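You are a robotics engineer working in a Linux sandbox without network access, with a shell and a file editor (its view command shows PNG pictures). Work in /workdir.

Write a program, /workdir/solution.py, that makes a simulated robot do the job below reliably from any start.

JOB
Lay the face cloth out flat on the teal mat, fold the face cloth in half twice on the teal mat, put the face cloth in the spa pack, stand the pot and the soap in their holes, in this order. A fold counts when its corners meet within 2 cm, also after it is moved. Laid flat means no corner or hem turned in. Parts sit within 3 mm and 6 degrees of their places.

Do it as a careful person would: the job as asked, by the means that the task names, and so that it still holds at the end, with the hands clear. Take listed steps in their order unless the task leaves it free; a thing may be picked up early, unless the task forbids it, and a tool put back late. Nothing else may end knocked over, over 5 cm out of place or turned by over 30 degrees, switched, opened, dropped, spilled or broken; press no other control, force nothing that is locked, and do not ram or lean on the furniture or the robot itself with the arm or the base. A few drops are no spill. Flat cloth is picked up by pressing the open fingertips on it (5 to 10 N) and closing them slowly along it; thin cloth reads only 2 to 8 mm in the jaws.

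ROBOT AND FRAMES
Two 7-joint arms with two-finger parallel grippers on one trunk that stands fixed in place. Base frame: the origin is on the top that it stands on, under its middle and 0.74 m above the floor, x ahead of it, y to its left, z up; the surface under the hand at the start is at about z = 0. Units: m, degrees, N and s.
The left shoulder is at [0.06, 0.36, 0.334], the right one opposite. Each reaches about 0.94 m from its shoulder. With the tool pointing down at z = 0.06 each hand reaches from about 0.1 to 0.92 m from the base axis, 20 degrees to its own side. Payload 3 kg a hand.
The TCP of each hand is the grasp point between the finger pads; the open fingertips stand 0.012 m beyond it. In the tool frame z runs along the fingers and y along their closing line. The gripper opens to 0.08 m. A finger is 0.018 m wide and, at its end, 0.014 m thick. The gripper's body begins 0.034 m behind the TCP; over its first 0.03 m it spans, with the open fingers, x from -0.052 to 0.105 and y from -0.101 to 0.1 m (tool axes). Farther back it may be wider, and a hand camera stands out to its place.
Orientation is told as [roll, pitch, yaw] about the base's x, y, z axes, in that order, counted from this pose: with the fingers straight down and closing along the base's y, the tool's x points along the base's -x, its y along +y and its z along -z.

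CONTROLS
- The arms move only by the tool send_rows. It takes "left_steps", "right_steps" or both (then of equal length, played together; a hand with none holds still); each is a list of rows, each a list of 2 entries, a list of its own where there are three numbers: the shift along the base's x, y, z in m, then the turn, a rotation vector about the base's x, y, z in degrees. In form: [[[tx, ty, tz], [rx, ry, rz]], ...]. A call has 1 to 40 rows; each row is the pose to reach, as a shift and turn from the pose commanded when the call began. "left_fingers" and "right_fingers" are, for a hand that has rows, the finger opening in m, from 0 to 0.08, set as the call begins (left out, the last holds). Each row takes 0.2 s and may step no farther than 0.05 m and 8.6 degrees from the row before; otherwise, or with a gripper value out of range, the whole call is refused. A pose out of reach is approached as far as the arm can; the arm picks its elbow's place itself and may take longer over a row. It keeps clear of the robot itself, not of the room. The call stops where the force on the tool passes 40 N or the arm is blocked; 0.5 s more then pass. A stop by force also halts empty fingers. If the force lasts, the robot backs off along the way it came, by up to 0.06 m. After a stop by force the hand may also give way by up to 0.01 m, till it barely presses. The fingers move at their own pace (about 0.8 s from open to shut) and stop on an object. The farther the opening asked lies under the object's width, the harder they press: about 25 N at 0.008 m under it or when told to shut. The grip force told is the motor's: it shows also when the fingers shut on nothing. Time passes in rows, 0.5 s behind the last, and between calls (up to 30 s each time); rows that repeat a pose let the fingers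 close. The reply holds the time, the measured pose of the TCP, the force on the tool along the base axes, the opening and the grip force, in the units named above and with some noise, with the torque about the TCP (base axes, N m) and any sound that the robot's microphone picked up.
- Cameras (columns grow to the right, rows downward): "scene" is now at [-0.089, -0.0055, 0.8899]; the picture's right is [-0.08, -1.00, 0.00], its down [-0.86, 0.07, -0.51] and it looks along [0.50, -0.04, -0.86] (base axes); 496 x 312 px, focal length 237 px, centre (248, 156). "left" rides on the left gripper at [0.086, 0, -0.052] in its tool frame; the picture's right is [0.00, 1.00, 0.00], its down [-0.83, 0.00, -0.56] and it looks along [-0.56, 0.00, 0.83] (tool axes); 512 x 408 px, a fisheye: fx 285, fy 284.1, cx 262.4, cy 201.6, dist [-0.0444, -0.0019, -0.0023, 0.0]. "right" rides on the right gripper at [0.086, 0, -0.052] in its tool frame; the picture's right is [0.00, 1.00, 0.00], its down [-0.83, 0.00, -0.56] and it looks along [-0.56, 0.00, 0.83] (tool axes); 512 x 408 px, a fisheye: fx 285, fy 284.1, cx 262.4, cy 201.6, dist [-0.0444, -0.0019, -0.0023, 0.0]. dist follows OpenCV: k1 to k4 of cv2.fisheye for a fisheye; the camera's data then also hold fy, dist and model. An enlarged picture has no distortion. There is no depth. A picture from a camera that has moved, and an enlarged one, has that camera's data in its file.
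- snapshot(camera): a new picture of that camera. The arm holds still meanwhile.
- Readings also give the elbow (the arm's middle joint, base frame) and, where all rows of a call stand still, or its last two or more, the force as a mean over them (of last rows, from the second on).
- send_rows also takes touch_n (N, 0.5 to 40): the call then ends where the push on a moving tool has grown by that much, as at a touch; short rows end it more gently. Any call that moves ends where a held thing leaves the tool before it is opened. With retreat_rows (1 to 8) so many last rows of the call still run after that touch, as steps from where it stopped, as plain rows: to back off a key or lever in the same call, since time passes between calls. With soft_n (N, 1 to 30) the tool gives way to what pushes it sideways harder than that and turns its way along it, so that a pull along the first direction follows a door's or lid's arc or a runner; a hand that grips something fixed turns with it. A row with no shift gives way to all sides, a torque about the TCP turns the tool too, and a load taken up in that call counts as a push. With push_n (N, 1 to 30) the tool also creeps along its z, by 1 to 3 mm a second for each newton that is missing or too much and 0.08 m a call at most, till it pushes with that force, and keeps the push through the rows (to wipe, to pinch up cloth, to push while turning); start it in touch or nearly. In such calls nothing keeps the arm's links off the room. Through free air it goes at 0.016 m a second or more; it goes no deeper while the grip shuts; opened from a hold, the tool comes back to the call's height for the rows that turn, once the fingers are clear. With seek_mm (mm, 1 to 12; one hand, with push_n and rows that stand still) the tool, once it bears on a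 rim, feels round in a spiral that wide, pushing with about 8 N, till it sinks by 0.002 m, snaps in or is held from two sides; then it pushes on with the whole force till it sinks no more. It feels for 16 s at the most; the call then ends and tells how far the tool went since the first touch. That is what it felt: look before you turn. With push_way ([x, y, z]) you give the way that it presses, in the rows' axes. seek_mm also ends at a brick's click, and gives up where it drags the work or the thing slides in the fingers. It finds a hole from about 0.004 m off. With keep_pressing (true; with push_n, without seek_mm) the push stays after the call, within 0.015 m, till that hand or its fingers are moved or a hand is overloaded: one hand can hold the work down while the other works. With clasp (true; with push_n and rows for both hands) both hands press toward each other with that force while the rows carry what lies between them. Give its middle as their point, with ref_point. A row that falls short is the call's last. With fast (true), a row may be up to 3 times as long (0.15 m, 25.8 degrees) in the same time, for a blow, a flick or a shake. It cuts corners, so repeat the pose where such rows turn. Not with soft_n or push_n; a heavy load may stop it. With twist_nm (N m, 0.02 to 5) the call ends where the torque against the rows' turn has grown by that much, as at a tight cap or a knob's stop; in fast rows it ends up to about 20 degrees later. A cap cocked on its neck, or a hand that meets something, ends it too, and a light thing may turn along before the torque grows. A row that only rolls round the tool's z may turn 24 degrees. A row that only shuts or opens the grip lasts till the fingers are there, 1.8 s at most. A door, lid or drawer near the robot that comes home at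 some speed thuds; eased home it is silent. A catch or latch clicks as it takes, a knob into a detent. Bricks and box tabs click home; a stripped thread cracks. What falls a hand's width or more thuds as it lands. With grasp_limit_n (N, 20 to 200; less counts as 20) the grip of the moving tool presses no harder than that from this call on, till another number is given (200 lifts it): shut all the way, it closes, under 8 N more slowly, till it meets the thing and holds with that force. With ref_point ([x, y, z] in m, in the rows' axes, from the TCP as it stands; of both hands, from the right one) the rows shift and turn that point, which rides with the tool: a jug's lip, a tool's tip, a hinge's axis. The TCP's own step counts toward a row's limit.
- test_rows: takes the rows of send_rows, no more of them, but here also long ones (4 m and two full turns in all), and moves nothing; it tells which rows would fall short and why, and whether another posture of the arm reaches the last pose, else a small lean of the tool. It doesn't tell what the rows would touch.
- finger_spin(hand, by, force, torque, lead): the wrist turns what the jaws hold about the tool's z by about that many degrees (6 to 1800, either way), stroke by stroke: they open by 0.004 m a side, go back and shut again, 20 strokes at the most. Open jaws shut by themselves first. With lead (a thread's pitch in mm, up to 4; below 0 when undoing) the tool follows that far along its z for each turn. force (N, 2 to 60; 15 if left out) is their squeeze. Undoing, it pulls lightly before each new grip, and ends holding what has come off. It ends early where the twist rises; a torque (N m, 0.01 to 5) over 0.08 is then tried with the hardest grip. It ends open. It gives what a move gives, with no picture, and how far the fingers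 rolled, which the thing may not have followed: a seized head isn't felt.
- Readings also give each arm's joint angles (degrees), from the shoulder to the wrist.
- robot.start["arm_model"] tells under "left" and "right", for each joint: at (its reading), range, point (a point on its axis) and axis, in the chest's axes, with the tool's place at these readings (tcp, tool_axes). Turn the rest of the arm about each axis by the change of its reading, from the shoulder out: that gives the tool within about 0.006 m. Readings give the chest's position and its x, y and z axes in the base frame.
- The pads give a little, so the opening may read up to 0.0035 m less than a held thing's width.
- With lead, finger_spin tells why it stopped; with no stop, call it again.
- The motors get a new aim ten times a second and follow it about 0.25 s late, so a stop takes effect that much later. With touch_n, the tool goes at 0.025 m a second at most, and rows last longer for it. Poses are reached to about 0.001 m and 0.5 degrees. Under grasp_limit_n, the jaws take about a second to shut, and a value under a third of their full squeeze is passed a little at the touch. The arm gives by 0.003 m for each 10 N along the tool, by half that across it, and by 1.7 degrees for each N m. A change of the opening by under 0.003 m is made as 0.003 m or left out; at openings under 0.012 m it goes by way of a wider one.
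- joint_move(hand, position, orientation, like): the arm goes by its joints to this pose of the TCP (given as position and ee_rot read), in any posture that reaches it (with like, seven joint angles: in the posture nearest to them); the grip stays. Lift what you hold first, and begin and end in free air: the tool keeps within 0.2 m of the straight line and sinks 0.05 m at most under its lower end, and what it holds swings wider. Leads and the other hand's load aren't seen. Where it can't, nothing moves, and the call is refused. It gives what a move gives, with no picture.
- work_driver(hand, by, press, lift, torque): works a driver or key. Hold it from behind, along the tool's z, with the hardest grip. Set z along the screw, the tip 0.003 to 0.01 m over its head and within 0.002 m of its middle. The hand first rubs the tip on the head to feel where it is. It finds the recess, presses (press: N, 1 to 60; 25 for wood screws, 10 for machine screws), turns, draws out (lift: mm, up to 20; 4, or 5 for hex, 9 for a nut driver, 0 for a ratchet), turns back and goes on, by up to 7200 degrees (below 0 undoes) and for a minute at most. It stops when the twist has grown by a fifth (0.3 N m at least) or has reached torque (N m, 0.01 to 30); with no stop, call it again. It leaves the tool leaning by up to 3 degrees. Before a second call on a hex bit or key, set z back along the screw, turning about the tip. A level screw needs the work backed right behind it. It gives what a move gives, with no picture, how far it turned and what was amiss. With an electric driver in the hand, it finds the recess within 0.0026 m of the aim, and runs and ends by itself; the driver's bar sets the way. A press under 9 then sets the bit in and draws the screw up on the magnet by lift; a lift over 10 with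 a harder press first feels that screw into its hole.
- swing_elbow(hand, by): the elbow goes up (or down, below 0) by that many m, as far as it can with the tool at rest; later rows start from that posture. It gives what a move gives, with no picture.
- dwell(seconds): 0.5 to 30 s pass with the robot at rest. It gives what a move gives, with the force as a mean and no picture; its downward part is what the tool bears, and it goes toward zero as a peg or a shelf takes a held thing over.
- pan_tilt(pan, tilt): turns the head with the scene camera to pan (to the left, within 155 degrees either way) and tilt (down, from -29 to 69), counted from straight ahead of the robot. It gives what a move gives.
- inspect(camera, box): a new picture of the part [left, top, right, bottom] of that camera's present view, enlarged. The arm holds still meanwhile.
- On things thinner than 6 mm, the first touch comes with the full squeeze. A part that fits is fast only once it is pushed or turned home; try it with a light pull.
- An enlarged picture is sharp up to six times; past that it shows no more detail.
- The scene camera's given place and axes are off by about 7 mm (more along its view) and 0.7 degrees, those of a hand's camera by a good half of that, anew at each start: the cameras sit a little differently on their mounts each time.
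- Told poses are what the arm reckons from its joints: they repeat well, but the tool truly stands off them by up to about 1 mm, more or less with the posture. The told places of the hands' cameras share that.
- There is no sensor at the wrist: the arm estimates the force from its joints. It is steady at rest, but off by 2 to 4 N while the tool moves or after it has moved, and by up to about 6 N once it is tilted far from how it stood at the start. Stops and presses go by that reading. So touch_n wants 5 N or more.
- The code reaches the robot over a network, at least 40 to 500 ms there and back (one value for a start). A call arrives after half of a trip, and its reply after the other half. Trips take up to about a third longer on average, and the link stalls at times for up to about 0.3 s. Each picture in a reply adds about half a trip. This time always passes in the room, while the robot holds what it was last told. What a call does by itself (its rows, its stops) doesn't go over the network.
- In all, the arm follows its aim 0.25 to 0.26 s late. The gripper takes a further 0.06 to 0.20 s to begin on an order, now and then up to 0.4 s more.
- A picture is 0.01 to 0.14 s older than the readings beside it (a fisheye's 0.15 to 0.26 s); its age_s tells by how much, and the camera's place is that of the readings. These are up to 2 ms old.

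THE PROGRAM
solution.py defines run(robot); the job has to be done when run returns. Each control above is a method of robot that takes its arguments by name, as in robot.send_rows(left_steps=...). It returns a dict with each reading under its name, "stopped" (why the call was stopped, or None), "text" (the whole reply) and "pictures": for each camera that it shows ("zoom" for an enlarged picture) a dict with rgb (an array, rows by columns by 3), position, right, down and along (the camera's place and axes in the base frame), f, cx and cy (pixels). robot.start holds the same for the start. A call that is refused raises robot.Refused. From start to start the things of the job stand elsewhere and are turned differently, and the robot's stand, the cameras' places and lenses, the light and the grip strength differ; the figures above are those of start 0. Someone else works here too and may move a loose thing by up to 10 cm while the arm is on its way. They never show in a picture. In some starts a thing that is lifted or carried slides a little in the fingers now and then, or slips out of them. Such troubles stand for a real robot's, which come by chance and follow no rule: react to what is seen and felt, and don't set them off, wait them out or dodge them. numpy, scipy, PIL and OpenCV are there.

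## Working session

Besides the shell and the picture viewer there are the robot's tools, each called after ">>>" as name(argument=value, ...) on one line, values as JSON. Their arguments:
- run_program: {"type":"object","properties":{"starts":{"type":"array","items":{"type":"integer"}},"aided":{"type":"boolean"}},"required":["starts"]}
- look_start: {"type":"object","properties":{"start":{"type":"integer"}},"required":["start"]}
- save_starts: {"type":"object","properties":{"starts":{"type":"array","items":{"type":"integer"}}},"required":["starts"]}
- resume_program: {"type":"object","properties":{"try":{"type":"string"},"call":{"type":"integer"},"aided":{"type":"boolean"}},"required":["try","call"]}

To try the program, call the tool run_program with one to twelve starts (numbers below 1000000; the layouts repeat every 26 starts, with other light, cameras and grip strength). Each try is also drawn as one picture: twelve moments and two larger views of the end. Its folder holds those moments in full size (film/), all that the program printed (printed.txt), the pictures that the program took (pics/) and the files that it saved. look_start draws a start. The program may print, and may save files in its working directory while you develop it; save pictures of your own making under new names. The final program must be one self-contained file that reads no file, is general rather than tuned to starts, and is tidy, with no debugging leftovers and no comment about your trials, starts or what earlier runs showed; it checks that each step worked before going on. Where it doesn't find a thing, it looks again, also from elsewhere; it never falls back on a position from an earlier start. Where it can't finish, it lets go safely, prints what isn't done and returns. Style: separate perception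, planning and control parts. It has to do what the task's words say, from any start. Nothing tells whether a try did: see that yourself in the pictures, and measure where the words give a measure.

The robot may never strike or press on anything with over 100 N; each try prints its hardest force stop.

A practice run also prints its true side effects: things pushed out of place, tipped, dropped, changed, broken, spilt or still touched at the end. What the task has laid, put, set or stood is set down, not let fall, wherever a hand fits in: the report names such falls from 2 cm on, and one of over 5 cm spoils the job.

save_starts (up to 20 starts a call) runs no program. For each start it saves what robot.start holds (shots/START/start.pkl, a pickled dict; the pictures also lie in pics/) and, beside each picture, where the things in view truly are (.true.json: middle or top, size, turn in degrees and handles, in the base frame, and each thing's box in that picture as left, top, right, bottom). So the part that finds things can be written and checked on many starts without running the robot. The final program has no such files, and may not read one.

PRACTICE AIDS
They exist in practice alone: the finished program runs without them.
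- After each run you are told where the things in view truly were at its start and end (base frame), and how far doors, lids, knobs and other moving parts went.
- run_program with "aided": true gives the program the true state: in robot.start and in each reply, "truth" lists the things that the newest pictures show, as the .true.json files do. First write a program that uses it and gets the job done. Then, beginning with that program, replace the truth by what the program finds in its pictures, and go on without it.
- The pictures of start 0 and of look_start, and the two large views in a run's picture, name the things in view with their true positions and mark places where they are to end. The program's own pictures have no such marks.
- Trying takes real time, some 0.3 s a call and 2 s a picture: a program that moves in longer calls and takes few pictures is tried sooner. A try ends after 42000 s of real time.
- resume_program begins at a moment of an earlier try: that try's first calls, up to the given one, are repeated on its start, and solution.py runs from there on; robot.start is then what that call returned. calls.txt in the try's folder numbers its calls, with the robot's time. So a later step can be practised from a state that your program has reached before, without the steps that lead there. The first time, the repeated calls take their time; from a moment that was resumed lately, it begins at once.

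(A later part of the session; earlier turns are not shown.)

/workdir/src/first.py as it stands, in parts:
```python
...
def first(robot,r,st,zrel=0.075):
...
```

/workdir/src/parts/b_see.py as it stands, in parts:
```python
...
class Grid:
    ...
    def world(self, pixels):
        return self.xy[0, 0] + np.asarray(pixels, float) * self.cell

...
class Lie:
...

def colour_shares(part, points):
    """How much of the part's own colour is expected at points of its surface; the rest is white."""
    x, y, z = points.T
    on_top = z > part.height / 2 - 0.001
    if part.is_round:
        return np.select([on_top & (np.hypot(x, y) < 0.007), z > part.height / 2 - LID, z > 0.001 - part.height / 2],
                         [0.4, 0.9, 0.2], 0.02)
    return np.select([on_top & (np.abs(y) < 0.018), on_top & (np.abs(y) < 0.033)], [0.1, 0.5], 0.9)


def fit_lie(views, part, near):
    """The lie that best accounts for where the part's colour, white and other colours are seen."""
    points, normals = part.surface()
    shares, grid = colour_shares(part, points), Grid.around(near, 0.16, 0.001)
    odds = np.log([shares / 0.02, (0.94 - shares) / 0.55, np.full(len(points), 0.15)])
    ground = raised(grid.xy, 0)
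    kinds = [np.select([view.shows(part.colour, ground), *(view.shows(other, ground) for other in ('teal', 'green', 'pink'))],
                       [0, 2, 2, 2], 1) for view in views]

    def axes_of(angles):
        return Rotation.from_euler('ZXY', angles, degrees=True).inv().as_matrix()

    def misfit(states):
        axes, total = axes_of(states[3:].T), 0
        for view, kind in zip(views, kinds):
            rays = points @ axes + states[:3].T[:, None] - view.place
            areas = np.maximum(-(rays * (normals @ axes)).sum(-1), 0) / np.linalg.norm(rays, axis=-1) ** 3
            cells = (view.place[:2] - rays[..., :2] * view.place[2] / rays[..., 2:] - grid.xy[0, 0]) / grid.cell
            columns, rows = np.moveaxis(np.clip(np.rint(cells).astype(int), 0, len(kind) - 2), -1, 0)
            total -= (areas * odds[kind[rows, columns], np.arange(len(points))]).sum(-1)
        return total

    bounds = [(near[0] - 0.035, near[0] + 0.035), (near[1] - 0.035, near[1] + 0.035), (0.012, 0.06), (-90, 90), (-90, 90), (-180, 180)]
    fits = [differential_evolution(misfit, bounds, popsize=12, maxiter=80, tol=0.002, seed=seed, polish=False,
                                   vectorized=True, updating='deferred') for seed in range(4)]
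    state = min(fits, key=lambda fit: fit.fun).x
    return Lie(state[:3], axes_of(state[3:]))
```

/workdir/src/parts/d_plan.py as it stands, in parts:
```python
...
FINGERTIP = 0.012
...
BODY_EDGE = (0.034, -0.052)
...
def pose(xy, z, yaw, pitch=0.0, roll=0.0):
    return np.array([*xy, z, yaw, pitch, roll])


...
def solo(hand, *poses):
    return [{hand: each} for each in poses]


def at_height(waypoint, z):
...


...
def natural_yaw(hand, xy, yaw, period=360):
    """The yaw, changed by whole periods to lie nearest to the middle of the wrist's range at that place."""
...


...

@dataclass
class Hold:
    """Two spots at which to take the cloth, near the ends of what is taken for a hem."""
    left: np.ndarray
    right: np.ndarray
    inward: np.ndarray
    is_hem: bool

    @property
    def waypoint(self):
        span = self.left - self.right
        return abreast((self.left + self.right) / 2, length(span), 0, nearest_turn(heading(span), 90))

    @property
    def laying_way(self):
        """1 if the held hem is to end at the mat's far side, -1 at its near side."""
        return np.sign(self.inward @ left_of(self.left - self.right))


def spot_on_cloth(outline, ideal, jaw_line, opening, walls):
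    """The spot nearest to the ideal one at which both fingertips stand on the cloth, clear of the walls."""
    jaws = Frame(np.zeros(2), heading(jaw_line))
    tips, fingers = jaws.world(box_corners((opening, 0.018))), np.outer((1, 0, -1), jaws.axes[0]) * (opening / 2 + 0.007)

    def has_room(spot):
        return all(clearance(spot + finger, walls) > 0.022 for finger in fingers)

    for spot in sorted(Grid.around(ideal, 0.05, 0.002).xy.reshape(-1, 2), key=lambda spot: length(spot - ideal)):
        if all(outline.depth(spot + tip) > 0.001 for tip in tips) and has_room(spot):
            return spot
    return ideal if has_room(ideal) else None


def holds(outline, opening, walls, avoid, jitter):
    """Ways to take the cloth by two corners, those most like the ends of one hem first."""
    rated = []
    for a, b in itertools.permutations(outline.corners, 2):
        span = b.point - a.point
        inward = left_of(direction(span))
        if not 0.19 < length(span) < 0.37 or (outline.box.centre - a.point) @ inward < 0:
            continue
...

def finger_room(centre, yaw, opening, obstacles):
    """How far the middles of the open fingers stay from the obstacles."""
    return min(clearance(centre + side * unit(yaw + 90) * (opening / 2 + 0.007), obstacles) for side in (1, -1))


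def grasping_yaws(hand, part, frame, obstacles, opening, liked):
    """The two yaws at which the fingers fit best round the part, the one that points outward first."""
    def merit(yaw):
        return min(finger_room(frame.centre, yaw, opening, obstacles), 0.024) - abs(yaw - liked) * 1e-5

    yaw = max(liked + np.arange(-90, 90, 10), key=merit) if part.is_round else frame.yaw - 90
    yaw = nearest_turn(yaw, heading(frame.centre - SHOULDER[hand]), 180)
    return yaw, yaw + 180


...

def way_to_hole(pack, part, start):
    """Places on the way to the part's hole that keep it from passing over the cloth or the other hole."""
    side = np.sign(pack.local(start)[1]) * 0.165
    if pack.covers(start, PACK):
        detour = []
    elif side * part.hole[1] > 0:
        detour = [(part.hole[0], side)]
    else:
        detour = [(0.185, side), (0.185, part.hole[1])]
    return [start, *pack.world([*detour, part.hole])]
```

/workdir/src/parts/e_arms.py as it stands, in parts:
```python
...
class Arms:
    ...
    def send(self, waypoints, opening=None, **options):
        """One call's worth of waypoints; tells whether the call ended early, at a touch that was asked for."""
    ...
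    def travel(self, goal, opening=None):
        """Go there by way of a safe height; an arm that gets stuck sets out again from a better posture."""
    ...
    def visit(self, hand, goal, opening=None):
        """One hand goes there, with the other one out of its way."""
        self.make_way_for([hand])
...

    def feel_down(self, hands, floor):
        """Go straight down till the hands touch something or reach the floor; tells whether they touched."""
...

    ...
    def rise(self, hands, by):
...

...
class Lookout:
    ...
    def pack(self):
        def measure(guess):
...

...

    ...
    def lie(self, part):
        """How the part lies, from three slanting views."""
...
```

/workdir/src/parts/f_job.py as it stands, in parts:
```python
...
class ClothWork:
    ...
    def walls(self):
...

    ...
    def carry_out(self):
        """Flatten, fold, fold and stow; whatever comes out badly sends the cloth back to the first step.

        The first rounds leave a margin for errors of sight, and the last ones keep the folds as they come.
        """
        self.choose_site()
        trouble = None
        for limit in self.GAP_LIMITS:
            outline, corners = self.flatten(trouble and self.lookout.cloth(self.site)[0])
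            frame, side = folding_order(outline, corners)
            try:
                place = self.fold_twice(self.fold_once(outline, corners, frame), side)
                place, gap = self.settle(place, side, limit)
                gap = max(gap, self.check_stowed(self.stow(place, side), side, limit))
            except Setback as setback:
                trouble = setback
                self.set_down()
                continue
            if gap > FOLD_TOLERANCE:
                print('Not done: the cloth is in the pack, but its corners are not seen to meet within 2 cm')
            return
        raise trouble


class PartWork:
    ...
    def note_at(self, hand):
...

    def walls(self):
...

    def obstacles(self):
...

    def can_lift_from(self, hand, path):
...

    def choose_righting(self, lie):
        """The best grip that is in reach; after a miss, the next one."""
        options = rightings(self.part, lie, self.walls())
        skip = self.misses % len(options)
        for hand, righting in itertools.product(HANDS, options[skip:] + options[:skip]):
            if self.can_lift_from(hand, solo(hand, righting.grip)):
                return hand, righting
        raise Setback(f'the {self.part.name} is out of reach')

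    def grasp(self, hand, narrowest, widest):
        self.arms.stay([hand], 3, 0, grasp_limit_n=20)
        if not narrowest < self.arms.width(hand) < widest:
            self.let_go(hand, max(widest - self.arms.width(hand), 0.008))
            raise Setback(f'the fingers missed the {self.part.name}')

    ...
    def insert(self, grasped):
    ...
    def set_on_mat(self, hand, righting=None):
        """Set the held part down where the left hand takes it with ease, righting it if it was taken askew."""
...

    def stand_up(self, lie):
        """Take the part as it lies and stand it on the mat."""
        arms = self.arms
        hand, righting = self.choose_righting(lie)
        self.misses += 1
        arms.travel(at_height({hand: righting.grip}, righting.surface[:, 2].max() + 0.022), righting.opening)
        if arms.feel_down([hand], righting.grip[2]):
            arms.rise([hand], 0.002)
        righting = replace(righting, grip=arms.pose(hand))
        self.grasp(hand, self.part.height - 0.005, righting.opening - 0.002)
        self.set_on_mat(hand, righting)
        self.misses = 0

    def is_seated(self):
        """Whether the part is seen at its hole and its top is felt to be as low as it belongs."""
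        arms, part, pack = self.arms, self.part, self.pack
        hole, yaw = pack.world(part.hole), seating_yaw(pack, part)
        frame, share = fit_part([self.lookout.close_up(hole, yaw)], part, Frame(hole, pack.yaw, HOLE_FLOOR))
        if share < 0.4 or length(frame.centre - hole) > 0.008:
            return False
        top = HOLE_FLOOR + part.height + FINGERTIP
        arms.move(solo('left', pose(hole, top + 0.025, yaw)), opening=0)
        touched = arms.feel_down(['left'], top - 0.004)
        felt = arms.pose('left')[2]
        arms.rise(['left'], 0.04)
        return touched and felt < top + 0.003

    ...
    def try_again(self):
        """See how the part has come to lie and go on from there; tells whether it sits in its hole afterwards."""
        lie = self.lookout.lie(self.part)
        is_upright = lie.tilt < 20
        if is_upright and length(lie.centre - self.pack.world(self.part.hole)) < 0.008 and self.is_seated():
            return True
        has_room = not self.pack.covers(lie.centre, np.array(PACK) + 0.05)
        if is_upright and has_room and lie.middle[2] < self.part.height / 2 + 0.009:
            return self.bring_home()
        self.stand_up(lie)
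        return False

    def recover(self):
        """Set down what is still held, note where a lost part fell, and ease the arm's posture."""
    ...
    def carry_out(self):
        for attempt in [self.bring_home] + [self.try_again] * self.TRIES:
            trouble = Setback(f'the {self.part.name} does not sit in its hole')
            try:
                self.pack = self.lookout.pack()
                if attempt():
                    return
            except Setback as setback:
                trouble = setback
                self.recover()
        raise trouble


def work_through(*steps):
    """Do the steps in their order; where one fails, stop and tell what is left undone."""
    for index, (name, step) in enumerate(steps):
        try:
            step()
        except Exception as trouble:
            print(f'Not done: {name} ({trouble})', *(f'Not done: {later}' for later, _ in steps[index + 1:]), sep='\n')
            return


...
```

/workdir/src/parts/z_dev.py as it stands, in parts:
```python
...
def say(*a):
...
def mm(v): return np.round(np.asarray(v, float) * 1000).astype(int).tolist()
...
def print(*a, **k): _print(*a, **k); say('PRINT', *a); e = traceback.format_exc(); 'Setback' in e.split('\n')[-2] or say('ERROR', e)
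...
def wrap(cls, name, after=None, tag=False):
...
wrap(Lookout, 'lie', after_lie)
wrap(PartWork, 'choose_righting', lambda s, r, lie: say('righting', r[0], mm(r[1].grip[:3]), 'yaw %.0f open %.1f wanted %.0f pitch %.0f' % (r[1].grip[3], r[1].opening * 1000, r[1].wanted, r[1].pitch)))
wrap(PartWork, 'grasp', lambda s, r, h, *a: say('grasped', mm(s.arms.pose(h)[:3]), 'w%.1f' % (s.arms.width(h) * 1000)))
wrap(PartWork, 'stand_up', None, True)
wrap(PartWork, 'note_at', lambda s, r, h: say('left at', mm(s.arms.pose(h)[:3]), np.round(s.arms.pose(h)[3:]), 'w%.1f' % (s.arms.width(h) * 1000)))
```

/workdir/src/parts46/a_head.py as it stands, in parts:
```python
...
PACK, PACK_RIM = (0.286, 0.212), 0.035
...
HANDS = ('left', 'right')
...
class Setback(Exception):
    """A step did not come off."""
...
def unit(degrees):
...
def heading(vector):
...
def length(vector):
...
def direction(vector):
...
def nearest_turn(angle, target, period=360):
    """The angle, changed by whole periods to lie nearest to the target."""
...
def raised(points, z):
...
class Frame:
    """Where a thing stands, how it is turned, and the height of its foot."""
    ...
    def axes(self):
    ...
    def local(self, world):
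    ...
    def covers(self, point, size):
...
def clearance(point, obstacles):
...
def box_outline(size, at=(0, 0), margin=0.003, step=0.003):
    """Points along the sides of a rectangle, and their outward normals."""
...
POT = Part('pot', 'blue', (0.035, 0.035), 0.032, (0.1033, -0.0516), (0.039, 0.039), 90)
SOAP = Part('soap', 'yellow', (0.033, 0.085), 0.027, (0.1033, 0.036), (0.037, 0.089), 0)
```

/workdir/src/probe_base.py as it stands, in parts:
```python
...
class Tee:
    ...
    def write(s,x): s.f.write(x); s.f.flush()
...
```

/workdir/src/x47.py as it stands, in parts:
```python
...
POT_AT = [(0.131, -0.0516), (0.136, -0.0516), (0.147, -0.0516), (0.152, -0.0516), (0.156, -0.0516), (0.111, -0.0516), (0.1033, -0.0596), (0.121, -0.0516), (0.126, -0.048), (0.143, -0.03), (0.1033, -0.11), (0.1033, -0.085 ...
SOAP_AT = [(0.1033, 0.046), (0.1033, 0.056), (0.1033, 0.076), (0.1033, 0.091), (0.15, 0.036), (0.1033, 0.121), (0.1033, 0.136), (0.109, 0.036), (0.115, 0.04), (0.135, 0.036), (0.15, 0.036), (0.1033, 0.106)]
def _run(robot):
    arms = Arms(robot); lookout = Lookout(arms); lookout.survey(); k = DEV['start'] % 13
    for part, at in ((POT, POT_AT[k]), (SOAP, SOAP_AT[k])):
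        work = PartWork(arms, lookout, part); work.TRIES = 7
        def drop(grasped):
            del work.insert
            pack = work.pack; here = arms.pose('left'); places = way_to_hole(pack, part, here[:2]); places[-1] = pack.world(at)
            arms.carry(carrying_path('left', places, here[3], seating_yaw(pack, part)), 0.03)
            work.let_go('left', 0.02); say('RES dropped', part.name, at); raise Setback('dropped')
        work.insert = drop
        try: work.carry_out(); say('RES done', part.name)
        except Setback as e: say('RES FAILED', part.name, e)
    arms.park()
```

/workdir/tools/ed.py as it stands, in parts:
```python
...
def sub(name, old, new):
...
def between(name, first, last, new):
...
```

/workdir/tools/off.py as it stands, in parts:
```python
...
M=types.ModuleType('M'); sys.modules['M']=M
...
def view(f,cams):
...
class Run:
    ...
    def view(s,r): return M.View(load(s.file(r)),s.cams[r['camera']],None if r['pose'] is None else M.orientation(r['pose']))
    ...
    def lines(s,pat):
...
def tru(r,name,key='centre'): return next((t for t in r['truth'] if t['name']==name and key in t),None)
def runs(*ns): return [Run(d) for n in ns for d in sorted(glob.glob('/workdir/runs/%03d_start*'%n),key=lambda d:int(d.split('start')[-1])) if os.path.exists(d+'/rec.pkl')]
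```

View /workdir/view/m.png

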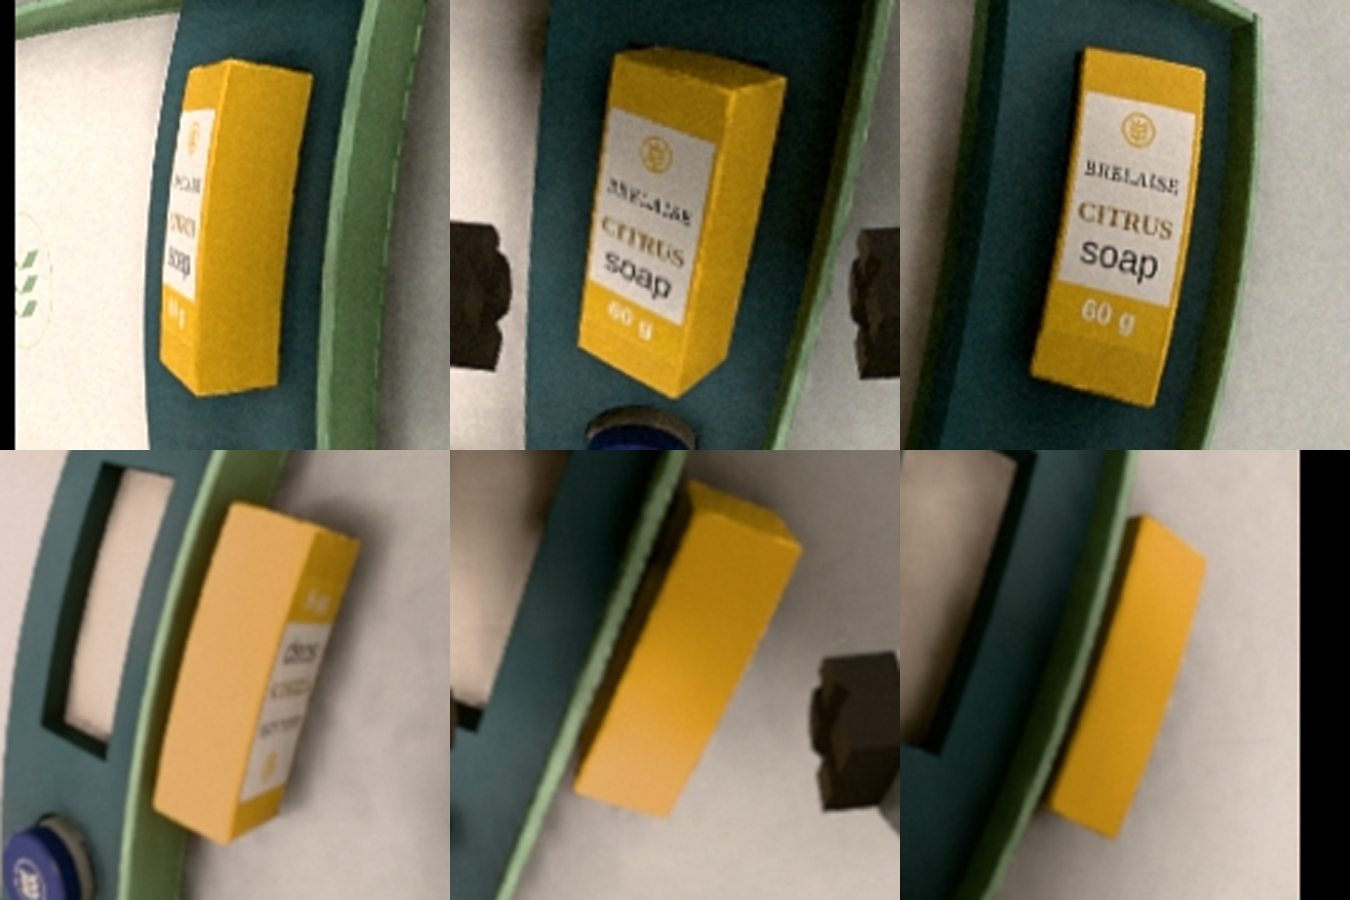

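```bash
cd /workdir && PYTHONPATH=tools python3 - <<'E'
from ed import *
between('b_see.py', "@dataclass\nclass Lie:", "def colour_shares", '''@dataclass
class Lie:
    """How a part lies, upright or not: its middle and its axes (as rows)."""
    part: Part
    middle: np.ndarray
    axes: np.ndarray

    @property
    def centre(self):
        return self.middle[:2]

    @property
    def tilt(self):
        return float(np.degrees(np.arccos(self.axes[2, 2])))

    @cached_property
    def surface(self):
        return self.middle + self.part.surface()[0] @ self.axes

    @property
    def top(self):
        heights = self.surface[:, 2]
        return self.surface[heights > heights.max() - 0.003].mean(0)


''')
sub('b_see.py', "    return Lie(state[:3], axes_of(state[3:]))", "    return Lie(part, state[:3], axes_of(state[3:]))")
between('d_plan.py', "def finger_room", "def grasping_yaws", '''def jaw_room(centre, yaw, opening, obstacles):
    """How far the line between the middles of the open fingers stays from the obstacles."""
    reach = unit(yaw + 90) * (opening / 2 + 0.007)
    return min(clearance(centre + reach * share, obstacles) for share in np.linspace(-1, 1, 9))


''')
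sub('d_plan.py', "min(finger_room(frame.centre, yaw, opening, obstacles), 0.024)", "min(jaw_room(frame.centre, yaw, opening, obstacles), 0.024)")
between('d_plan.py', "@dataclass\nclass Righting:", "def way_to_hole", '''@dataclass
class Righting:
    """A grip on a part that lies askew, and the pitch of the hand that would right it."""
    lie: Lie
    grip: np.ndarray
    opening: float
    wanted: float

    @property
    def points(self):
        """The part's surface as told from the grasp point: along the jaws, across them, and up."""
        surface = self.lie.surface
        return raised(Frame(self.grip[:2], self.grip[3]).local(surface[:, :2]), surface[:, 2] - self.grip[2])

    @property
    def bites(self):
        """Whether the fingers reach down to where the part is widest."""
        lane = self.points[np.abs(self.points[:, 0]) < 0.009]
        reached = lane[lane[:, 2] > 0.004 - FINGERTIP]
        return len(reached) > 0 and np.ptp(reached[:, 1]) > 0.75 * np.ptp(lane[:, 1])

    def grip_height(self, pitch):
        """How high the grasp point stands over the part's lowest point once the hand has pitched that far."""
        return float(np.max(self.points[:, ::2] @ unit(pitch - 90)))

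    @property
    def pitch(self):
        """As much of the wanted pitch as leaves the gripper's body clear of the table. The part tips the rest."""
        pitches = np.arange(min(self.wanted, 88), 0, -2)
        return next((pitch for pitch in pitches if self.grip_height(pitch) + unit(pitch) @ BODY_EDGE > 0.006), 0.0)

    def turning_path(self, hand, place, yaw):
        pitches = np.linspace(0, self.pitch, 4)
        return solo(hand, *[pose(place, self.grip_height(pitch) + 0.014, yaw, pitch) for pitch in pitches])


def righting_at(lie, upward, yaw, walls):
    """The grip at that yaw for turning that axis upright. Where a wall is in the way, the fingers stay above it."""
    ahead, across = Frame(lie.centre, yaw).axes
    wanted = nearest_turn(heading((upward[2], -upward[:2] @ ahead)), 20) if abs(upward[:2] @ across) < 0.65 else 0.0
    opening, spot = np.ptp(lie.surface[:, :2] @ across) + 0.01, lie.middle + (0, 0, 0.004)
    if wanted > 60 and not lie.part.is_round:
        spot += lie.axes[1] * np.sign(lie.axes[1] @ raised(-ahead, 1)) * 0.026
    for xy in spot[:2] + np.outer((0, 0.0025, -0.0025, 0.005, -0.005), across):
        if jaw_room(xy, yaw, opening, walls) > 0.0115:
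            return Righting(lie, pose(xy, spot[2], yaw), opening, wanted)
    return Righting(lie, pose(spot[:2], max(spot[2], PACK_RIM + FINGERTIP + 0.002), yaw), opening, wanted)


def rightings(lie, walls):
    """Ways to take a part that lies askew, the best first. A box on its side or back is first stood on its end."""
    across, along, up = lie.axes
    if lie.part.is_round:
        upward, yaws = up, heading(up) + np.arange(0, 360, 90 if abs(up[2]) < 0.94 else 20)
    else:
        on_side = abs(across[2]) > 0.72
        upward = along * np.sign(along[2]) if on_side or up[2] < -0.5 else up
        yaws = heading(up if on_side else across) + np.array([90, 270])
    options = [righting_at(lie, upward, yaw, walls) for yaw in yaws]
    return sorted((each for each in options if each.bites),
                  key=lambda each: 2000 * (each.opening + each.grip[2]) - np.clip(each.wanted, -90, 90))


def nudging_path(lie, pack, walls):
    """Shut fingertips on top of the part rock it into its hole, or draw it away from the pack's wall."""
    if pack.covers(lie.centre, PACK):
        start, way = lie.top[:2], direction(lie.axes[2, :2])
        shifts = 0.002 * np.array([0, 1, 2, 3, 3, 2, 1, 0, -1, -2, -3, -3])
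    else:
        start, way = lie.centre, direction(lie.centre - min(walls, key=lambda point: length(point - lie.centre)))
        shifts = np.linspace(0, 0.035, 8)
    yaw = natural_yaw('left', start, heading(way), 180)
    return [pose(start + way * shift, lie.top[2] + FINGERTIP, yaw) for shift in shifts]


''')
between('f_job.py', "    def choose_righting", "    def grasp(", '''    def choose_righting(self, lie):
        """The best grip that is in reach, if there is any; after a miss, the next one."""
        options = rightings(lie, self.walls())
        skip = self.misses % max(len(options), 1)
        return next(((hand, righting) for hand in HANDS for righting in options[skip:] + options[:skip]
                     if self.can_lift_from(hand, solo(hand, righting.grip))), None)

''')
between('f_job.py', "    def stand_up(self", "    def is_seated", '''    def stand_up(self, hand, righting):
        """Take the part as it lies and stand it on the mat; tells whether the fingers had room to take it."""
        arms = self.arms
        self.misses += 1
        arms.travel(at_height({hand: righting.grip}, righting.lie.top[2] + 0.024), righting.opening)
        if arms.feel_down([hand], righting.grip[2]):
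            arms.rise([hand], 0.002)
        righting = replace(righting, grip=arms.pose(hand))
        if not righting.bites:
            return False
        self.grasp(hand, self.part.height - 0.005, righting.opening - 0.002)
        self.misses = 0
        self.set_on_mat(hand, righting)
        return True

    def nudge(self, lie):
        arms, path = self.arms, nudging_path(lie, self.pack, self.walls())
        arms.visit('left', path[0] + (0, 0, 0.03, 0, 0, 0), 0)
        if arms.feel_down(['left'], path[0][2] - 0.015):
            arms.send([at_height(waypoint, arms.pose('left')[2]) for waypoint in solo('left', *path)], push_n=7)
        arms.rise(['left'], 0.04)
        self.note_at('left')

''')
sub('f_job.py', '''        self.stand_up(lie)
        return False
''', '''        choice = self.choose_righting(lie)
        if choice is None or not self.stand_up(*choice):
            self.nudge(lie)
        return False
''')
between('f_job.py', "        for attempt in [self.bring_home]", "def work_through", '''        trouble = None
        for attempt in [self.bring_home] + [self.try_again] * self.TRIES:
            try:
                self.pack = self.lookout.pack()
                if attempt():
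                    return
            except Setback as setback:
                trouble = setback
                self.recover()
        raise trouble or Setback(f'the {self.part.name} does not sit in its hole')


''')
sub('z_dev.py', "lambda s, r, lie: say('righting', r[0]", "lambda s, r, lie: say('righting', None) if r is None else say('righting', r[0]")
sub('z_dev.py', "wrap(PartWork, 'stand_up', None, True)", "wrap(PartWork, 'stand_up', lambda s, r, h, g: r or say('RES no bite', mm(s.arms.pose(h)[:3])), True); wrap(PartWork, 'nudge', lambda s, r, L: say('RES nudged'), True)")
E
python3 - <<'E'
import re
s=open('/workdir/src/x47.py').read()
s=re.sub(r"SOAP_AT = .*", "SOAP_AT = [(0.109, 0.036), (0.108, 0.036), (0.0985, 0.036), (0.0995, 0.036), (0.15, 0.036), (0.111, 0.036), (0.0975, 0.036), (0.109, 0.036), (0.166, 0.036), (0.146, 0.036), (0.15, 0.036), (0.124, 0.036)]", s)
s=s.replace("((POT, POT_AT[k]), (SOAP, SOAP_AT[k]))","((SOAP, SOAP_AT[k]),)").replace("TRIES = 7","TRIES = 8")
open('/workdir/src/x48.py','w').write(s)
E
tools/build.sh src/parts/z_dev.py src/x48.py && python3 - <<'E'
import sys; sys.path.insert(0,'/workdir/tools')
from off import *
FULL={'pot':'night cream pot','soap':'boxed soap'}
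for R in runs(47):
    for n,l in R.lines('RES lie')[:9]:
        part=M.POT if 'lie pot' in l else M.SOAP
        rs=[r for r in R.rec if r['n']<=n][-3:]; t=next(filter(None,(tru(q,FULL[part.name]) for q in rs)),None); vs=[R.view(r) for r in rs]
        if t is None or t['tilt']<5 and t['centre'][2]<0.02: continue
        p=next(filter(None,(tru(q,'spa pack') for q in R.rec[::-1] if q['n']<=n))); pack=M.Frame(np.array(p['centre'][:2]),p['yaw'])
        L=M.fit_lie(vs,part,np.array(t['centre'][:2])); W=pack.world(M.box_outline(M.PACK)[0]); rr=M.rightings(L,W); M.nudging_path(L,pack,W)
        print(R.start,part.name,t['tilt'],'%.0f'%L.tilt,np.round(pack.local(L.centre)*1000),len(rr),*['| yaw %.0f z %.0f op %.0f want %.0f p %.0f'%((r.grip[3]-pack.yaw)%360,r.grip[2]*1000,r.opening*1000,r.wanted,r.pitch) for r in rr[:2]],flush=True)
E
```

```text
2200 solution.py
234 pot 45 46 [101. -51.] 4 | yaw 355 z 38 op 45 want 46 p 44 | yaw 265 z 38 op 56 want 0 p 0
234 soap 10 10 [104.  44.] 2 | yaw 91 z 37 op 44 want 10 p 10 | yaw 271 z 37 op 44 want -10 p 0
235 pot 132 133 [107. -50.] 2 | yaw 357 z 38 op 45 want 133 p 46 | yaw 177 z 38 op 45 want -133 p 0
235 pot 89 90 [-268.  151.] 4 | yaw 237 z 23 op 45 want 90 p 50 | yaw 147 z 23 op 42 want 0 p 0
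235 soap 12 13 [104.  56.] 2 | yaw 91 z 36 op 47 want 12 p 12 | yaw 271 z 36 op 47 want -12 p 0
236 pot 89 88 [173. -51.] 2 | yaw 183 z 23 op 45 want 88 p 50 | yaw 3 z 23 op 45 want -88 p 0
236 pot 89 91 [ 192. -143.] 4 | yaw 113 z 23 op 45 want 91 p 50 | yaw 23 z 23 op 43 want 0 p 0
236 pot 89 91 [ 413. -191.] 4 | yaw 135 z 23 op 45 want 91 p 50 | yaw 45 z 23 op 42 want 0 p 0
236 soap 22 21 [102.  71.] 2 | yaw 92 z 42 op 48 want 21 p 21 | yaw 272 z 42 op 48 want -21 p 0
237 pot 89 89 [169. -63.] 2 | yaw 184 z 23 op 45 want 89 p 50 | yaw 4 z 23 op 45 want -89 p 0
239 pot 46 46 [ 98. -52.] 4 | yaw 354 z 37 op 45 want 46 p 44 | yaw 264 z 37 op 54 want 0 p 0
239 soap 38 38 [102. 127.] 2 | yaw 270 z 43 op 44 want 38 p 38 | yaw 90 z 43 op 44 want -38 p 0
240 pot 39 39 [104. -47.] 4 | yaw 270 z 36 op 45 want 39 p 39 | yaw 180 z 36 op 57 want 0 p 0
240 soap 29 31 [104. 143.] 2 | yaw 268 z 38 op 47 want 31 p 31 | yaw 88 z 38 op 47 want -31 p 0
241 pot 0 12 [119. -41.] 18 | yaw 207 z 45 op 47 want 11 p 11 | yaw 227 z 49 op 45 want 12 p 12
241 soap 31 39 [104.  36.] 2 | yaw 88 z 34 op 51 want 1 p 1 | yaw 268 z 34 op 51 want -1 p 0
241 soap 27 31 [101.  35.] 2 | yaw 90 z 33 op 51 want 1 p 1 | yaw 270 z 33 op 51 want -1 p 0
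241 soap 27 26 [102.  35.] 2 | yaw 270 z 34 op 50 want 1 p 1 | yaw 90 z 34 op 50 want -1 p 0
241 soap 27 29 [101.  35.] 2 | yaw 90 z 34 op 51 want 2 p 2 | yaw 270 z 34 op 51 want -2 p 0
241 soap 27 33 [101.  35.] 2 | yaw 271 z 32 op 50 want 0 p 0 | yaw 91 z 32 op 50 want -0 p 0
241 soap 27 26 [102.  36.] 2 | yaw 271 z 34 op 50 want 0 p 0 | yaw 91 z 34 op 50 want -0 p 0
241 soap 27 33 [102.  34.] 2 | yaw 272 z 33 op 51 want 1 p 1 | yaw 92 z 33 op 51 want -1 p 0
242 pot 62 63 [101. -52.] 4 | yaw 10 z 38 op 45 want 63 p 47 | yaw 280 z 38 op 53 want 0 p 0
242 pot 89 91 [-260.  169.] 4 | yaw 237 z 24 op 45 want 91 p 50 | yaw 147 z 24 op 42 want 0 p 0
242 pot 89 90 [-279.  132.] 4 | yaw 329 z 22 op 45 want 90 p 50 | yaw 239 z 22 op 42 want 0 p 0
242 soap 34 40 [106.  35.] 2 | yaw 83 z 49 op 61 want 16 p 16 | yaw 263 z 49 op 61 want -16 p 0
243 pot 0 2 [143. -30.] 18 | yaw 65 z 58 op 45 want 2 p 2 | yaw 85 z 58 op 45 want 2 p 2
243 soap 180 172 [89. 39.] 2 | yaw 104 z 42 op 46 want 89 p 88 | yaw 284 z 42 op 46 want -89 p 0
243 soap 90 90 [-255.  175.] 2 | yaw 232 z 76 op 43 want 90 p 66 | yaw 52 z 50 op 43 want -90 p 0
243 soap 90 90 [-251.  170.] 2 | yaw 230 z 76 op 43 want 90 p 66 | yaw 50 z 50 op 43 want -90 p 0
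243 soap 90 90 [-258.  170.] 2 | yaw 52 z 79 op 43 want 90 p 66 | yaw 232 z 53 op 43 want -90 p 0
245 pot 144 146 [103. -56.] 4 | yaw 272 z 38 op 45 want 146 p 48 | yaw 182 z 38 op 56 want 180 p 50
245 pot 89 91 [ 298. -183.] 4 | yaw 51 z 22 op 45 want 91 p 50 | yaw 321 z 22 op 42 want 0 p 0
245 soap 27 27 [103.  83.] 2 | yaw 93 z 45 op 48 want 27 p 27 | yaw 273 z 45 op 48 want -27 p 0
264 pot 89 88 [180. -45.] 4 | yaw 184 z 22 op 45 want 88 p 50 | yaw 274 z 22 op 43 want 0 p 0
270 pot 89 88 [ 102. -133.] 2 | yaw 90 z 23 op 45 want 88 p 50 | yaw 270 z 23 op 45 want -88 p 0
270 pot 89 90 [ 103. -132.] 2 | yaw 90 z 24 op 45 want 90 p 50 | yaw 270 z 24 op 45 want -90 p 0
270 pot 89 89 [-284.  123.] 4 | yaw 59 z 24 op 45 want 89 p 50 | yaw 329 z 24 op 42 want 0 p 0
270 soap 90 92 [165.  34.] 0
270 soap 90 78 [160.  29.] 0
270 soap 90 94 [183.  58.] 2 | yaw 81 z 24 op 39 want 90 p 88 | yaw 261 z 24 op 39 want -90 p 0
```

>>> run_program(starts=[234,235,236,237,264,239,240,241,242,243,270,245], aided=true)

```text
start 234: the program ran to its end; ended at 169 s after 112 calls; force stops 0; side effects: none; picture: runs/048_start234/film.png
truly, at the start (base frame, m): face cloth middle [0.298, -0.378, 0.018], its own corners [[0.174, -0.421, 0.016], [0.349, -0.494, 0.007], [0.415, -0.358, 0.007], [0.242, -0.256, 0.011]], 40% lying open; teal mat top [0.5, -0.11, 0.0], turned 90.0 degrees; spa pack top [0.576, 0.206, 0.004], turned 85.0 degrees; spa pack middle [0.579, 0.244, 0.018], turned 85.0 degrees; night cream pot middle [0.403, 0.186, 0.016], turned 102.0 degrees; boxed soap middle [0.375, 0.302, 0.014], turned 14.0 degrees
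truly, at the end (base frame, m): face cloth middle [0.298, -0.378, 0.018], its own corners [[0.174, -0.421, 0.016], [0.349, -0.494, 0.007], [0.415, -0.358, 0.007], [0.242, -0.256, 0.011]], 40% lying open; teal mat top [0.5, -0.11, 0.0], turned 90.0 degrees; spa pack top [0.576, 0.206, 0.004], turned 85.0 degrees; spa pack middle [0.579, 0.244, 0.018], turned 85.0 degrees; night cream pot middle [0.403, 0.186, 0.016], turned 102.0 degrees; boxed soap middle [0.553, 0.349, 0.022], turned 85.0 degrees; face cloth tray middle [0.3, -0.377, 0.02], turned 67.0 degrees

start 235: the program ran to its end; ended at 326 s after 201 calls; force stops 1, the hardest at 40 N; side effects: none; picture: runs/048_start235/film.png
truly, at the start (base frame, m): face cloth middle [0.292, -0.282, 0.018], its own corners [[0.208, -0.384, 0.016], [0.396, -0.355, 0.007], [0.381, -0.204, 0.007], [0.181, -0.207, 0.011]], 40% lying open; teal mat top [0.5, -0.01, 0.0], turned 90.0 degrees; spa pack top [0.567, 0.307, 0.004], turned 90.0 degrees; spa pack middle [0.567, 0.345, 0.018], turned 90.0 degrees; night cream pot middle [0.375, 0.287, 0.016], turned 88.0 degrees; boxed soap middle [0.387, 0.362, 0.014], turned 117.0 degrees
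truly, at the end (base frame, m): face cloth middle [0.292, -0.282, 0.018], its own corners [[0.208, -0.384, 0.016], [0.396, -0.355, 0.007], [0.381, -0.204, 0.007], [0.181, -0.207, 0.011]], 40% lying open; teal mat top [0.5, -0.01, 0.0], turned 90.0 degrees; spa pack top [0.57, 0.309, 0.004], turned 90.0 degrees; spa pack middle [0.57, 0.347, 0.018], turned 90.0 degrees; night cream pot middle [0.375, 0.287, 0.016], turned 88.0 degrees; boxed soap middle [0.408, 0.421, 0.014], turned 50.0 degrees; face cloth tray middle [0.292, -0.28, 0.02], turned 99.0 degrees

start 236: the program ran to its end; ended at 172 s after 116 calls; force stops 0; side effects: none; picture: runs/048_start236/film.png
truly, at the start (base frame, m): face cloth middle [0.415, -0.277, 0.018], its own corners [[0.288, -0.312, 0.016], [0.457, -0.396, 0.007], [0.533, -0.265, 0.007], [0.367, -0.152, 0.011]], 40% lying open; teal mat top [0.5, -0.06, 0.0], turned 90.0 degrees; spa pack top [0.544, 0.489, 0.004], turned -81.0 degrees; spa pack middle [0.551, 0.452, 0.018], turned -81.0 degrees; night cream pot middle [0.418, 0.243, 0.016], turned 101.0 degrees; boxed soap middle [0.347, 0.32, 0.014], turned -52.0 degrees; face cloth tray middle [0.416, -0.276, 0.02], turned 64.0 degrees
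truly, at the end (base frame, m): face cloth middle [0.415, -0.277, 0.018], its own corners [[0.288, -0.312, 0.016], [0.457, -0.396, 0.007], [0.533, -0.265, 0.007], [0.367, -0.152, 0.011]], 40% lying open; teal mat top [0.5, -0.06, 0.0], turned 90.0 degrees; spa pack top [0.547, 0.489, 0.004], turned -80.0 degrees; spa pack middle [0.553, 0.452, 0.018], turned -80.0 degrees; night cream pot middle [0.418, 0.243, 0.016], turned 101.0 degrees; boxed soap middle [0.604, 0.356, 0.022], turned -81.0 degrees; face cloth tray middle [0.416, -0.276, 0.02], turned 64.0 degrees

start 237: the program ran to its end; ended at 201 s after 134 calls; force stops 0; side effects: none; picture: runs/048_start237/film.png
truly, at the start (base frame, m): face cloth middle [0.413, -0.247, 0.018], its own corners [[0.392, -0.378, 0.016], [0.54, -0.259, 0.007], [0.452, -0.136, 0.007], [0.28, -0.239, 0.011]], 40% lying open; teal mat top [0.5, -0.01, 0.0], turned 90.0 degrees; spa pack top [0.577, 0.306, 0.004], turned 87.0 degrees; spa pack middle [0.579, 0.344, 0.018], turned 87.0 degrees; night cream pot middle [0.401, 0.279, 0.016], turned 80.0 degrees; boxed soap middle [0.369, 0.351, 0.014], turned 114.0 degrees; face cloth tray middle [0.413, -0.246, 0.02], turned 129.0 degrees
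truly, at the end (base frame, m): face cloth middle [0.413, -0.247, 0.018], its own corners [[0.392, -0.378, 0.016], [0.54, -0.259, 0.007], [0.452, -0.136, 0.007], [0.28, -0.239, 0.011]], 40% lying open; teal mat top [0.5, -0.01, 0.0], turned 90.0 degrees; spa pack top [0.577, 0.305, 0.004], turned 88.0 degrees; spa pack middle [0.579, 0.343, 0.018], turned 88.0 degrees; night cream pot middle [0.401, 0.279, 0.016], turned 80.0 degrees; boxed soap middle [0.547, 0.448, 0.022], turned -93.0 degrees; face cloth tray middle [0.413, -0.246, 0.02], turned 129.0 degrees

start 264: the program ran to its end; ended at 272 s after 194 calls; force stops 0; side effects: none; picture: runs/048_start264/film.png
truly, at the start (base frame, m): face cloth middle [0.322, -0.268, 0.018], its own corners [[0.191, -0.284, 0.016], [0.346, -0.393, 0.007], [0.441, -0.274, 0.007], [0.294, -0.137, 0.011]], 40% lying open; teal mat top [0.5, -0.01, 0.0], turned 90.0 degrees; spa pack top [0.575, 0.305, 0.004], turned 89.0 degrees; spa pack middle [0.576, 0.343, 0.018], turned 89.0 degrees; night cream pot middle [0.41, 0.259, 0.016], turned 104.0 degrees; boxed soap middle [0.379, 0.374, 0.014], turned -87.0 degrees; face cloth tray middle [0.324, -0.268, 0.02], turned 55.0 degrees
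truly, at the end (base frame, m): face cloth middle [0.322, -0.268, 0.018], its own corners [[0.191, -0.284, 0.016], [0.346, -0.393, 0.007], [0.441, -0.274, 0.007], [0.294, -0.137, 0.011]], 40% lying open; teal mat top [0.5, -0.01, 0.0], turned 90.0 degrees; spa pack top [0.575, 0.305, 0.004], turned 89.0 degrees; spa pack middle [0.576, 0.343, 0.018], turned 89.0 degrees; night cream pot middle [0.41, 0.259, 0.016], turned 104.0 degrees; boxed soap middle [0.543, 0.446, 0.022], turned -91.0 degrees; face cloth tray middle [0.324, -0.268, 0.02], turned 55.0 degrees

start 239: the program ran to its end; ended at 200 s after 114 calls; force stops 0; side effects: none; picture: runs/048_start239/film.png
truly, at the start (base frame, m): face cloth middle [0.379, -0.3, 0.018], its own corners [[0.293, -0.4, 0.016], [0.481, -0.376, 0.007], [0.471, -0.225, 0.007], [0.27, -0.223, 0.011]], 39% lying open; teal mat top [0.5, -0.01, 0.0], turned 90.0 degrees; spa pack top [0.577, 0.413, 0.004], turned -99.0 degrees; spa pack middle [0.571, 0.375, 0.018], turned -99.0 degrees; night cream pot middle [0.387, 0.277, 0.016], turned 86.0 degrees; boxed soap middle [0.338, 0.359, 0.014], turned -166.0 degrees; face cloth tray middle [0.38, -0.299, 0.02], turned 97.0 degrees
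truly, at the end (base frame, m): face cloth middle [0.379, -0.3, 0.018], its own corners [[0.293, -0.4, 0.016], [0.481, -0.376, 0.007], [0.471, -0.225, 0.007], [0.27, -0.223, 0.011]], 39% lying open; teal mat top [0.5, -0.01, 0.0], turned 90.0 degrees; spa pack top [0.578, 0.411, 0.004], turned -99.0 degrees; spa pack middle [0.572, 0.374, 0.018], turned -99.0 degrees; night cream pot middle [0.387, 0.277, 0.016], turned 86.0 degrees; boxed soap middle [0.59, 0.266, 0.022], turned -99.0 degrees; face cloth tray middle [0.38, -0.299, 0.02], turned 97.0 degrees

start 240: the program ran to its end; ended at 886 s after 410 calls; force stops 0; side effects: none; picture: runs/048_start240/film.png
truly, at the start (base frame, m): face cloth middle [0.281, -0.318, 0.018], its own corners [[0.19, -0.414, 0.016], [0.379, -0.398, 0.007], [0.375, -0.247, 0.007], [0.175, -0.237, 0.011]], 40% lying open; teal mat top [0.5, -0.01, 0.0], turned 90.0 degrees; spa pack top [0.559, 0.308, 0.004], turned 80.0 degrees; spa pack middle [0.565, 0.345, 0.018], turned 80.0 degrees; night cream pot middle [0.371, 0.248, 0.016], turned 94.0 degrees; boxed soap middle [0.33, 0.356, 0.014], turned 54.0 degrees
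truly, at the end (base frame, m): face cloth middle [0.281, -0.318, 0.018], its own corners [[0.19, -0.414, 0.016], [0.379, -0.398, 0.007], [0.375, -0.247, 0.007], [0.175, -0.237, 0.011]], 40% lying open; teal mat top [0.5, -0.01, 0.0], turned 90.0 degrees; spa pack top [0.559, 0.308, 0.004], turned 80.0 degrees; spa pack middle [0.565, 0.345, 0.018], turned 80.0 degrees; night cream pot middle [0.371, 0.248, 0.016], turned 94.0 degrees; boxed soap middle [0.252, 0.399, 0.014], turned 54.0 degrees; face cloth tray middle [0.281, -0.317, 0.02], turned 95.0 degrees

start 241: the program ran to its end; ended at 148 s after 112 calls; force stops 1, the hardest at 40 N; side effects: none; picture: runs/048_start241/film.png
truly, at the start (base frame, m): face cloth middle [0.47, -0.232, 0.018], its own corners [[0.422, -0.355, 0.016], [0.591, -0.27, 0.007], [0.53, -0.131, 0.007], [0.341, -0.196, 0.011]], 40% lying open; teal mat top [0.5, -0.01, 0.0], turned 90.0 degrees; spa pack top [0.579, 0.299, 0.004], turned 91.0 degrees; spa pack middle [0.578, 0.337, 0.018], turned 91.0 degrees; night cream pot middle [0.414, 0.274, 0.016], turned 92.0 degrees; boxed soap middle [0.361, 0.355, 0.014], turned 111.0 degrees; face cloth tray middle [0.47, -0.231, 0.02], turned 117.0 degrees
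truly, at the end (base frame, m): face cloth middle [0.47, -0.232, 0.018], its own corners [[0.422, -0.355, 0.016], [0.591, -0.27, 0.007], [0.53, -0.131, 0.007], [0.341, -0.196, 0.011]], 40% lying open; teal mat top [0.5, -0.01, 0.0], turned 90.0 degrees; spa pack top [0.579, 0.294, 0.004], turned 91.0 degrees; spa pack middle [0.579, 0.332, 0.018], turned 91.0 degrees; night cream pot middle [0.414, 0.274, 0.016], turned 92.0 degrees; boxed soap middle [0.542, 0.435, 0.022], turned 91.0 degrees; face cloth tray middle [0.47, -0.231, 0.02], turned 117.0 degrees

start 242: the program ran to its end; ended at 355 s after 290 calls; force stops 0; side effects: none; picture: runs/048_start242/film.png
truly, at the start (base frame, m): face cloth middle [0.409, -0.317, 0.018], its own corners [[0.302, -0.393, 0.016], [0.49, -0.415, 0.007], [0.516, -0.266, 0.007], [0.322, -0.216, 0.011]], 40% lying open; teal mat top [0.5, -0.01, 0.0], turned 90.0 degrees; spa pack top [0.564, 0.307, 0.004], turned 88.0 degrees; spa pack middle [0.565, 0.345, 0.018], turned 88.0 degrees; night cream pot middle [0.408, 0.263, 0.016], turned 96.0 degrees; boxed soap middle [0.386, 0.364, 0.014], turned -144.0 degrees; face cloth tray middle [0.41, -0.316, 0.02], turned 83.0 degrees
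truly, at the end (base frame, m): face cloth middle [0.409, -0.317, 0.018], its own corners [[0.302, -0.393, 0.016], [0.49, -0.415, 0.007], [0.516, -0.266, 0.007], [0.322, -0.216, 0.011]], 40% lying open; teal mat top [0.5, -0.01, 0.0], turned 90.0 degrees; spa pack top [0.563, 0.307, 0.004], turned 88.0 degrees; spa pack middle [0.565, 0.345, 0.018], turned 88.0 degrees; night cream pot middle [0.408, 0.263, 0.016], turned 96.0 degrees; boxed soap middle [0.537, 0.519, 0.014], turned -92.0 degrees; face cloth tray middle [0.41, -0.316, 0.02], turned 83.0 degrees

start 243: the program ran to its end; ended at 155 s after 95 calls; force stops 0; side effects: none; picture: runs/048_start243/film.png
truly, at the start (base frame, m): face cloth middle [0.339, -0.248, 0.018], its own corners [[0.259, -0.352, 0.016], [0.445, -0.317, 0.007], [0.426, -0.167, 0.007], [0.226, -0.177, 0.011]], 40% lying open; teal mat top [0.5, -0.01, 0.0], turned 90.0 degrees; spa pack top [0.577, 0.302, 0.004], turned 93.0 degrees; spa pack middle [0.575, 0.34, 0.018], turned 93.0 degrees; night cream pot middle [0.405, 0.259, 0.016], turned 93.0 degrees; boxed soap middle [0.331, 0.392, 0.014], turned -48.0 degrees; face cloth tray middle [0.34, -0.246, 0.02], turned 101.0 degrees
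truly, at the end (base frame, m): face cloth middle [0.339, -0.248, 0.018], its own corners [[0.259, -0.352, 0.016], [0.445, -0.317, 0.007], [0.426, -0.167, 0.007], [0.226, -0.177, 0.011]], 40% lying open; teal mat top [0.5, -0.01, 0.0], turned 90.0 degrees; spa pack top [0.569, 0.229, 0.004], turned 93.0 degrees; spa pack middle [0.566, 0.267, 0.018], turned 93.0 degrees; night cream pot middle [0.405, 0.259, 0.016], turned 93.0 degrees; boxed soap middle [0.525, 0.369, 0.022], turned -87.0 degrees; face cloth tray middle [0.34, -0.246, 0.02], turned 101.0 degrees

start 270: the program ran to its end; ended at 426 s after 242 calls; force stops 0; side effects: none; picture: runs/048_start270/film.png
truly, at the start (base frame, m): face cloth middle [0.335, -0.284, 0.018], its own corners [[0.204, -0.298, 0.016], [0.357, -0.409, 0.007], [0.453, -0.292, 0.007], [0.309, -0.153, 0.011]], 40% lying open; teal mat top [0.5, -0.01, 0.0], turned 90.0 degrees; spa pack top [0.56, 0.305, 0.004], turned 86.0 degrees; spa pack middle [0.562, 0.343, 0.018], turned 86.0 degrees; night cream pot middle [0.395, 0.258, 0.016], turned 79.0 degrees; boxed soap middle [0.355, 0.358, 0.014], turned -21.0 degrees; face cloth tray middle [0.337, -0.284, 0.02], turned 54.0 degrees
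truly, at the end (base frame, m): face cloth middle [0.335, -0.284, 0.018], its own corners [[0.204, -0.298, 0.016], [0.357, -0.409, 0.007], [0.453, -0.292, 0.007], [0.309, -0.153, 0.011]], 40% lying open; teal mat top [0.5, -0.01, 0.0], turned 90.0 degrees; spa pack top [0.561, 0.304, 0.004], turned 86.0 degrees; spa pack middle [0.564, 0.342, 0.018], turned 86.0 degrees; night cream pot middle [0.395, 0.258, 0.016], turned 79.0 degrees; boxed soap middle [0.535, 0.447, 0.022], turned 86.0 degrees; face cloth tray middle [0.337, -0.284, 0.02], turned 54.0 degrees

start 245: the program ran to its end; ended at 253 s after 197 calls; force stops 1, the hardest at 40 N; side effects: none; picture: runs/048_start245/film.png
truly, at the start (base frame, m): face cloth middle [0.45, -0.256, 0.018], its own corners [[0.361, -0.354, 0.016], [0.55, -0.335, 0.007], [0.544, -0.184, 0.007], [0.343, -0.176, 0.011]], 40% lying open; teal mat top [0.5, -0.01, 0.0], turned 90.0 degrees; spa pack top [0.575, 0.421, 0.004], turned -86.0 degrees; spa pack middle [0.578, 0.383, 0.018], turned -86.0 degrees; night cream pot middle [0.41, 0.286, 0.016], turned 100.0 degrees; boxed soap middle [0.384, 0.374, 0.014], turned 131.0 degrees; face cloth tray middle [0.451, -0.255, 0.02], turned 96.0 degrees
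truly, at the end (base frame, m): face cloth middle [0.45, -0.256, 0.018], its own corners [[0.361, -0.354, 0.016], [0.55, -0.335, 0.007], [0.544, -0.184, 0.007], [0.343, -0.176, 0.011]], 40% lying open; teal mat top [0.5, -0.01, 0.0], turned 90.0 degrees; spa pack top [0.576, 0.421, 0.004], turned -86.0 degrees; spa pack middle [0.578, 0.383, 0.018], turned -86.0 degrees; night cream pot middle [0.41, 0.286, 0.016], turned 100.0 degrees; boxed soap middle [0.62, 0.283, 0.022], turned 93.0 degrees; face cloth tray middle [0.451, -0.255, 0.02], turned 96.0 degrees
```

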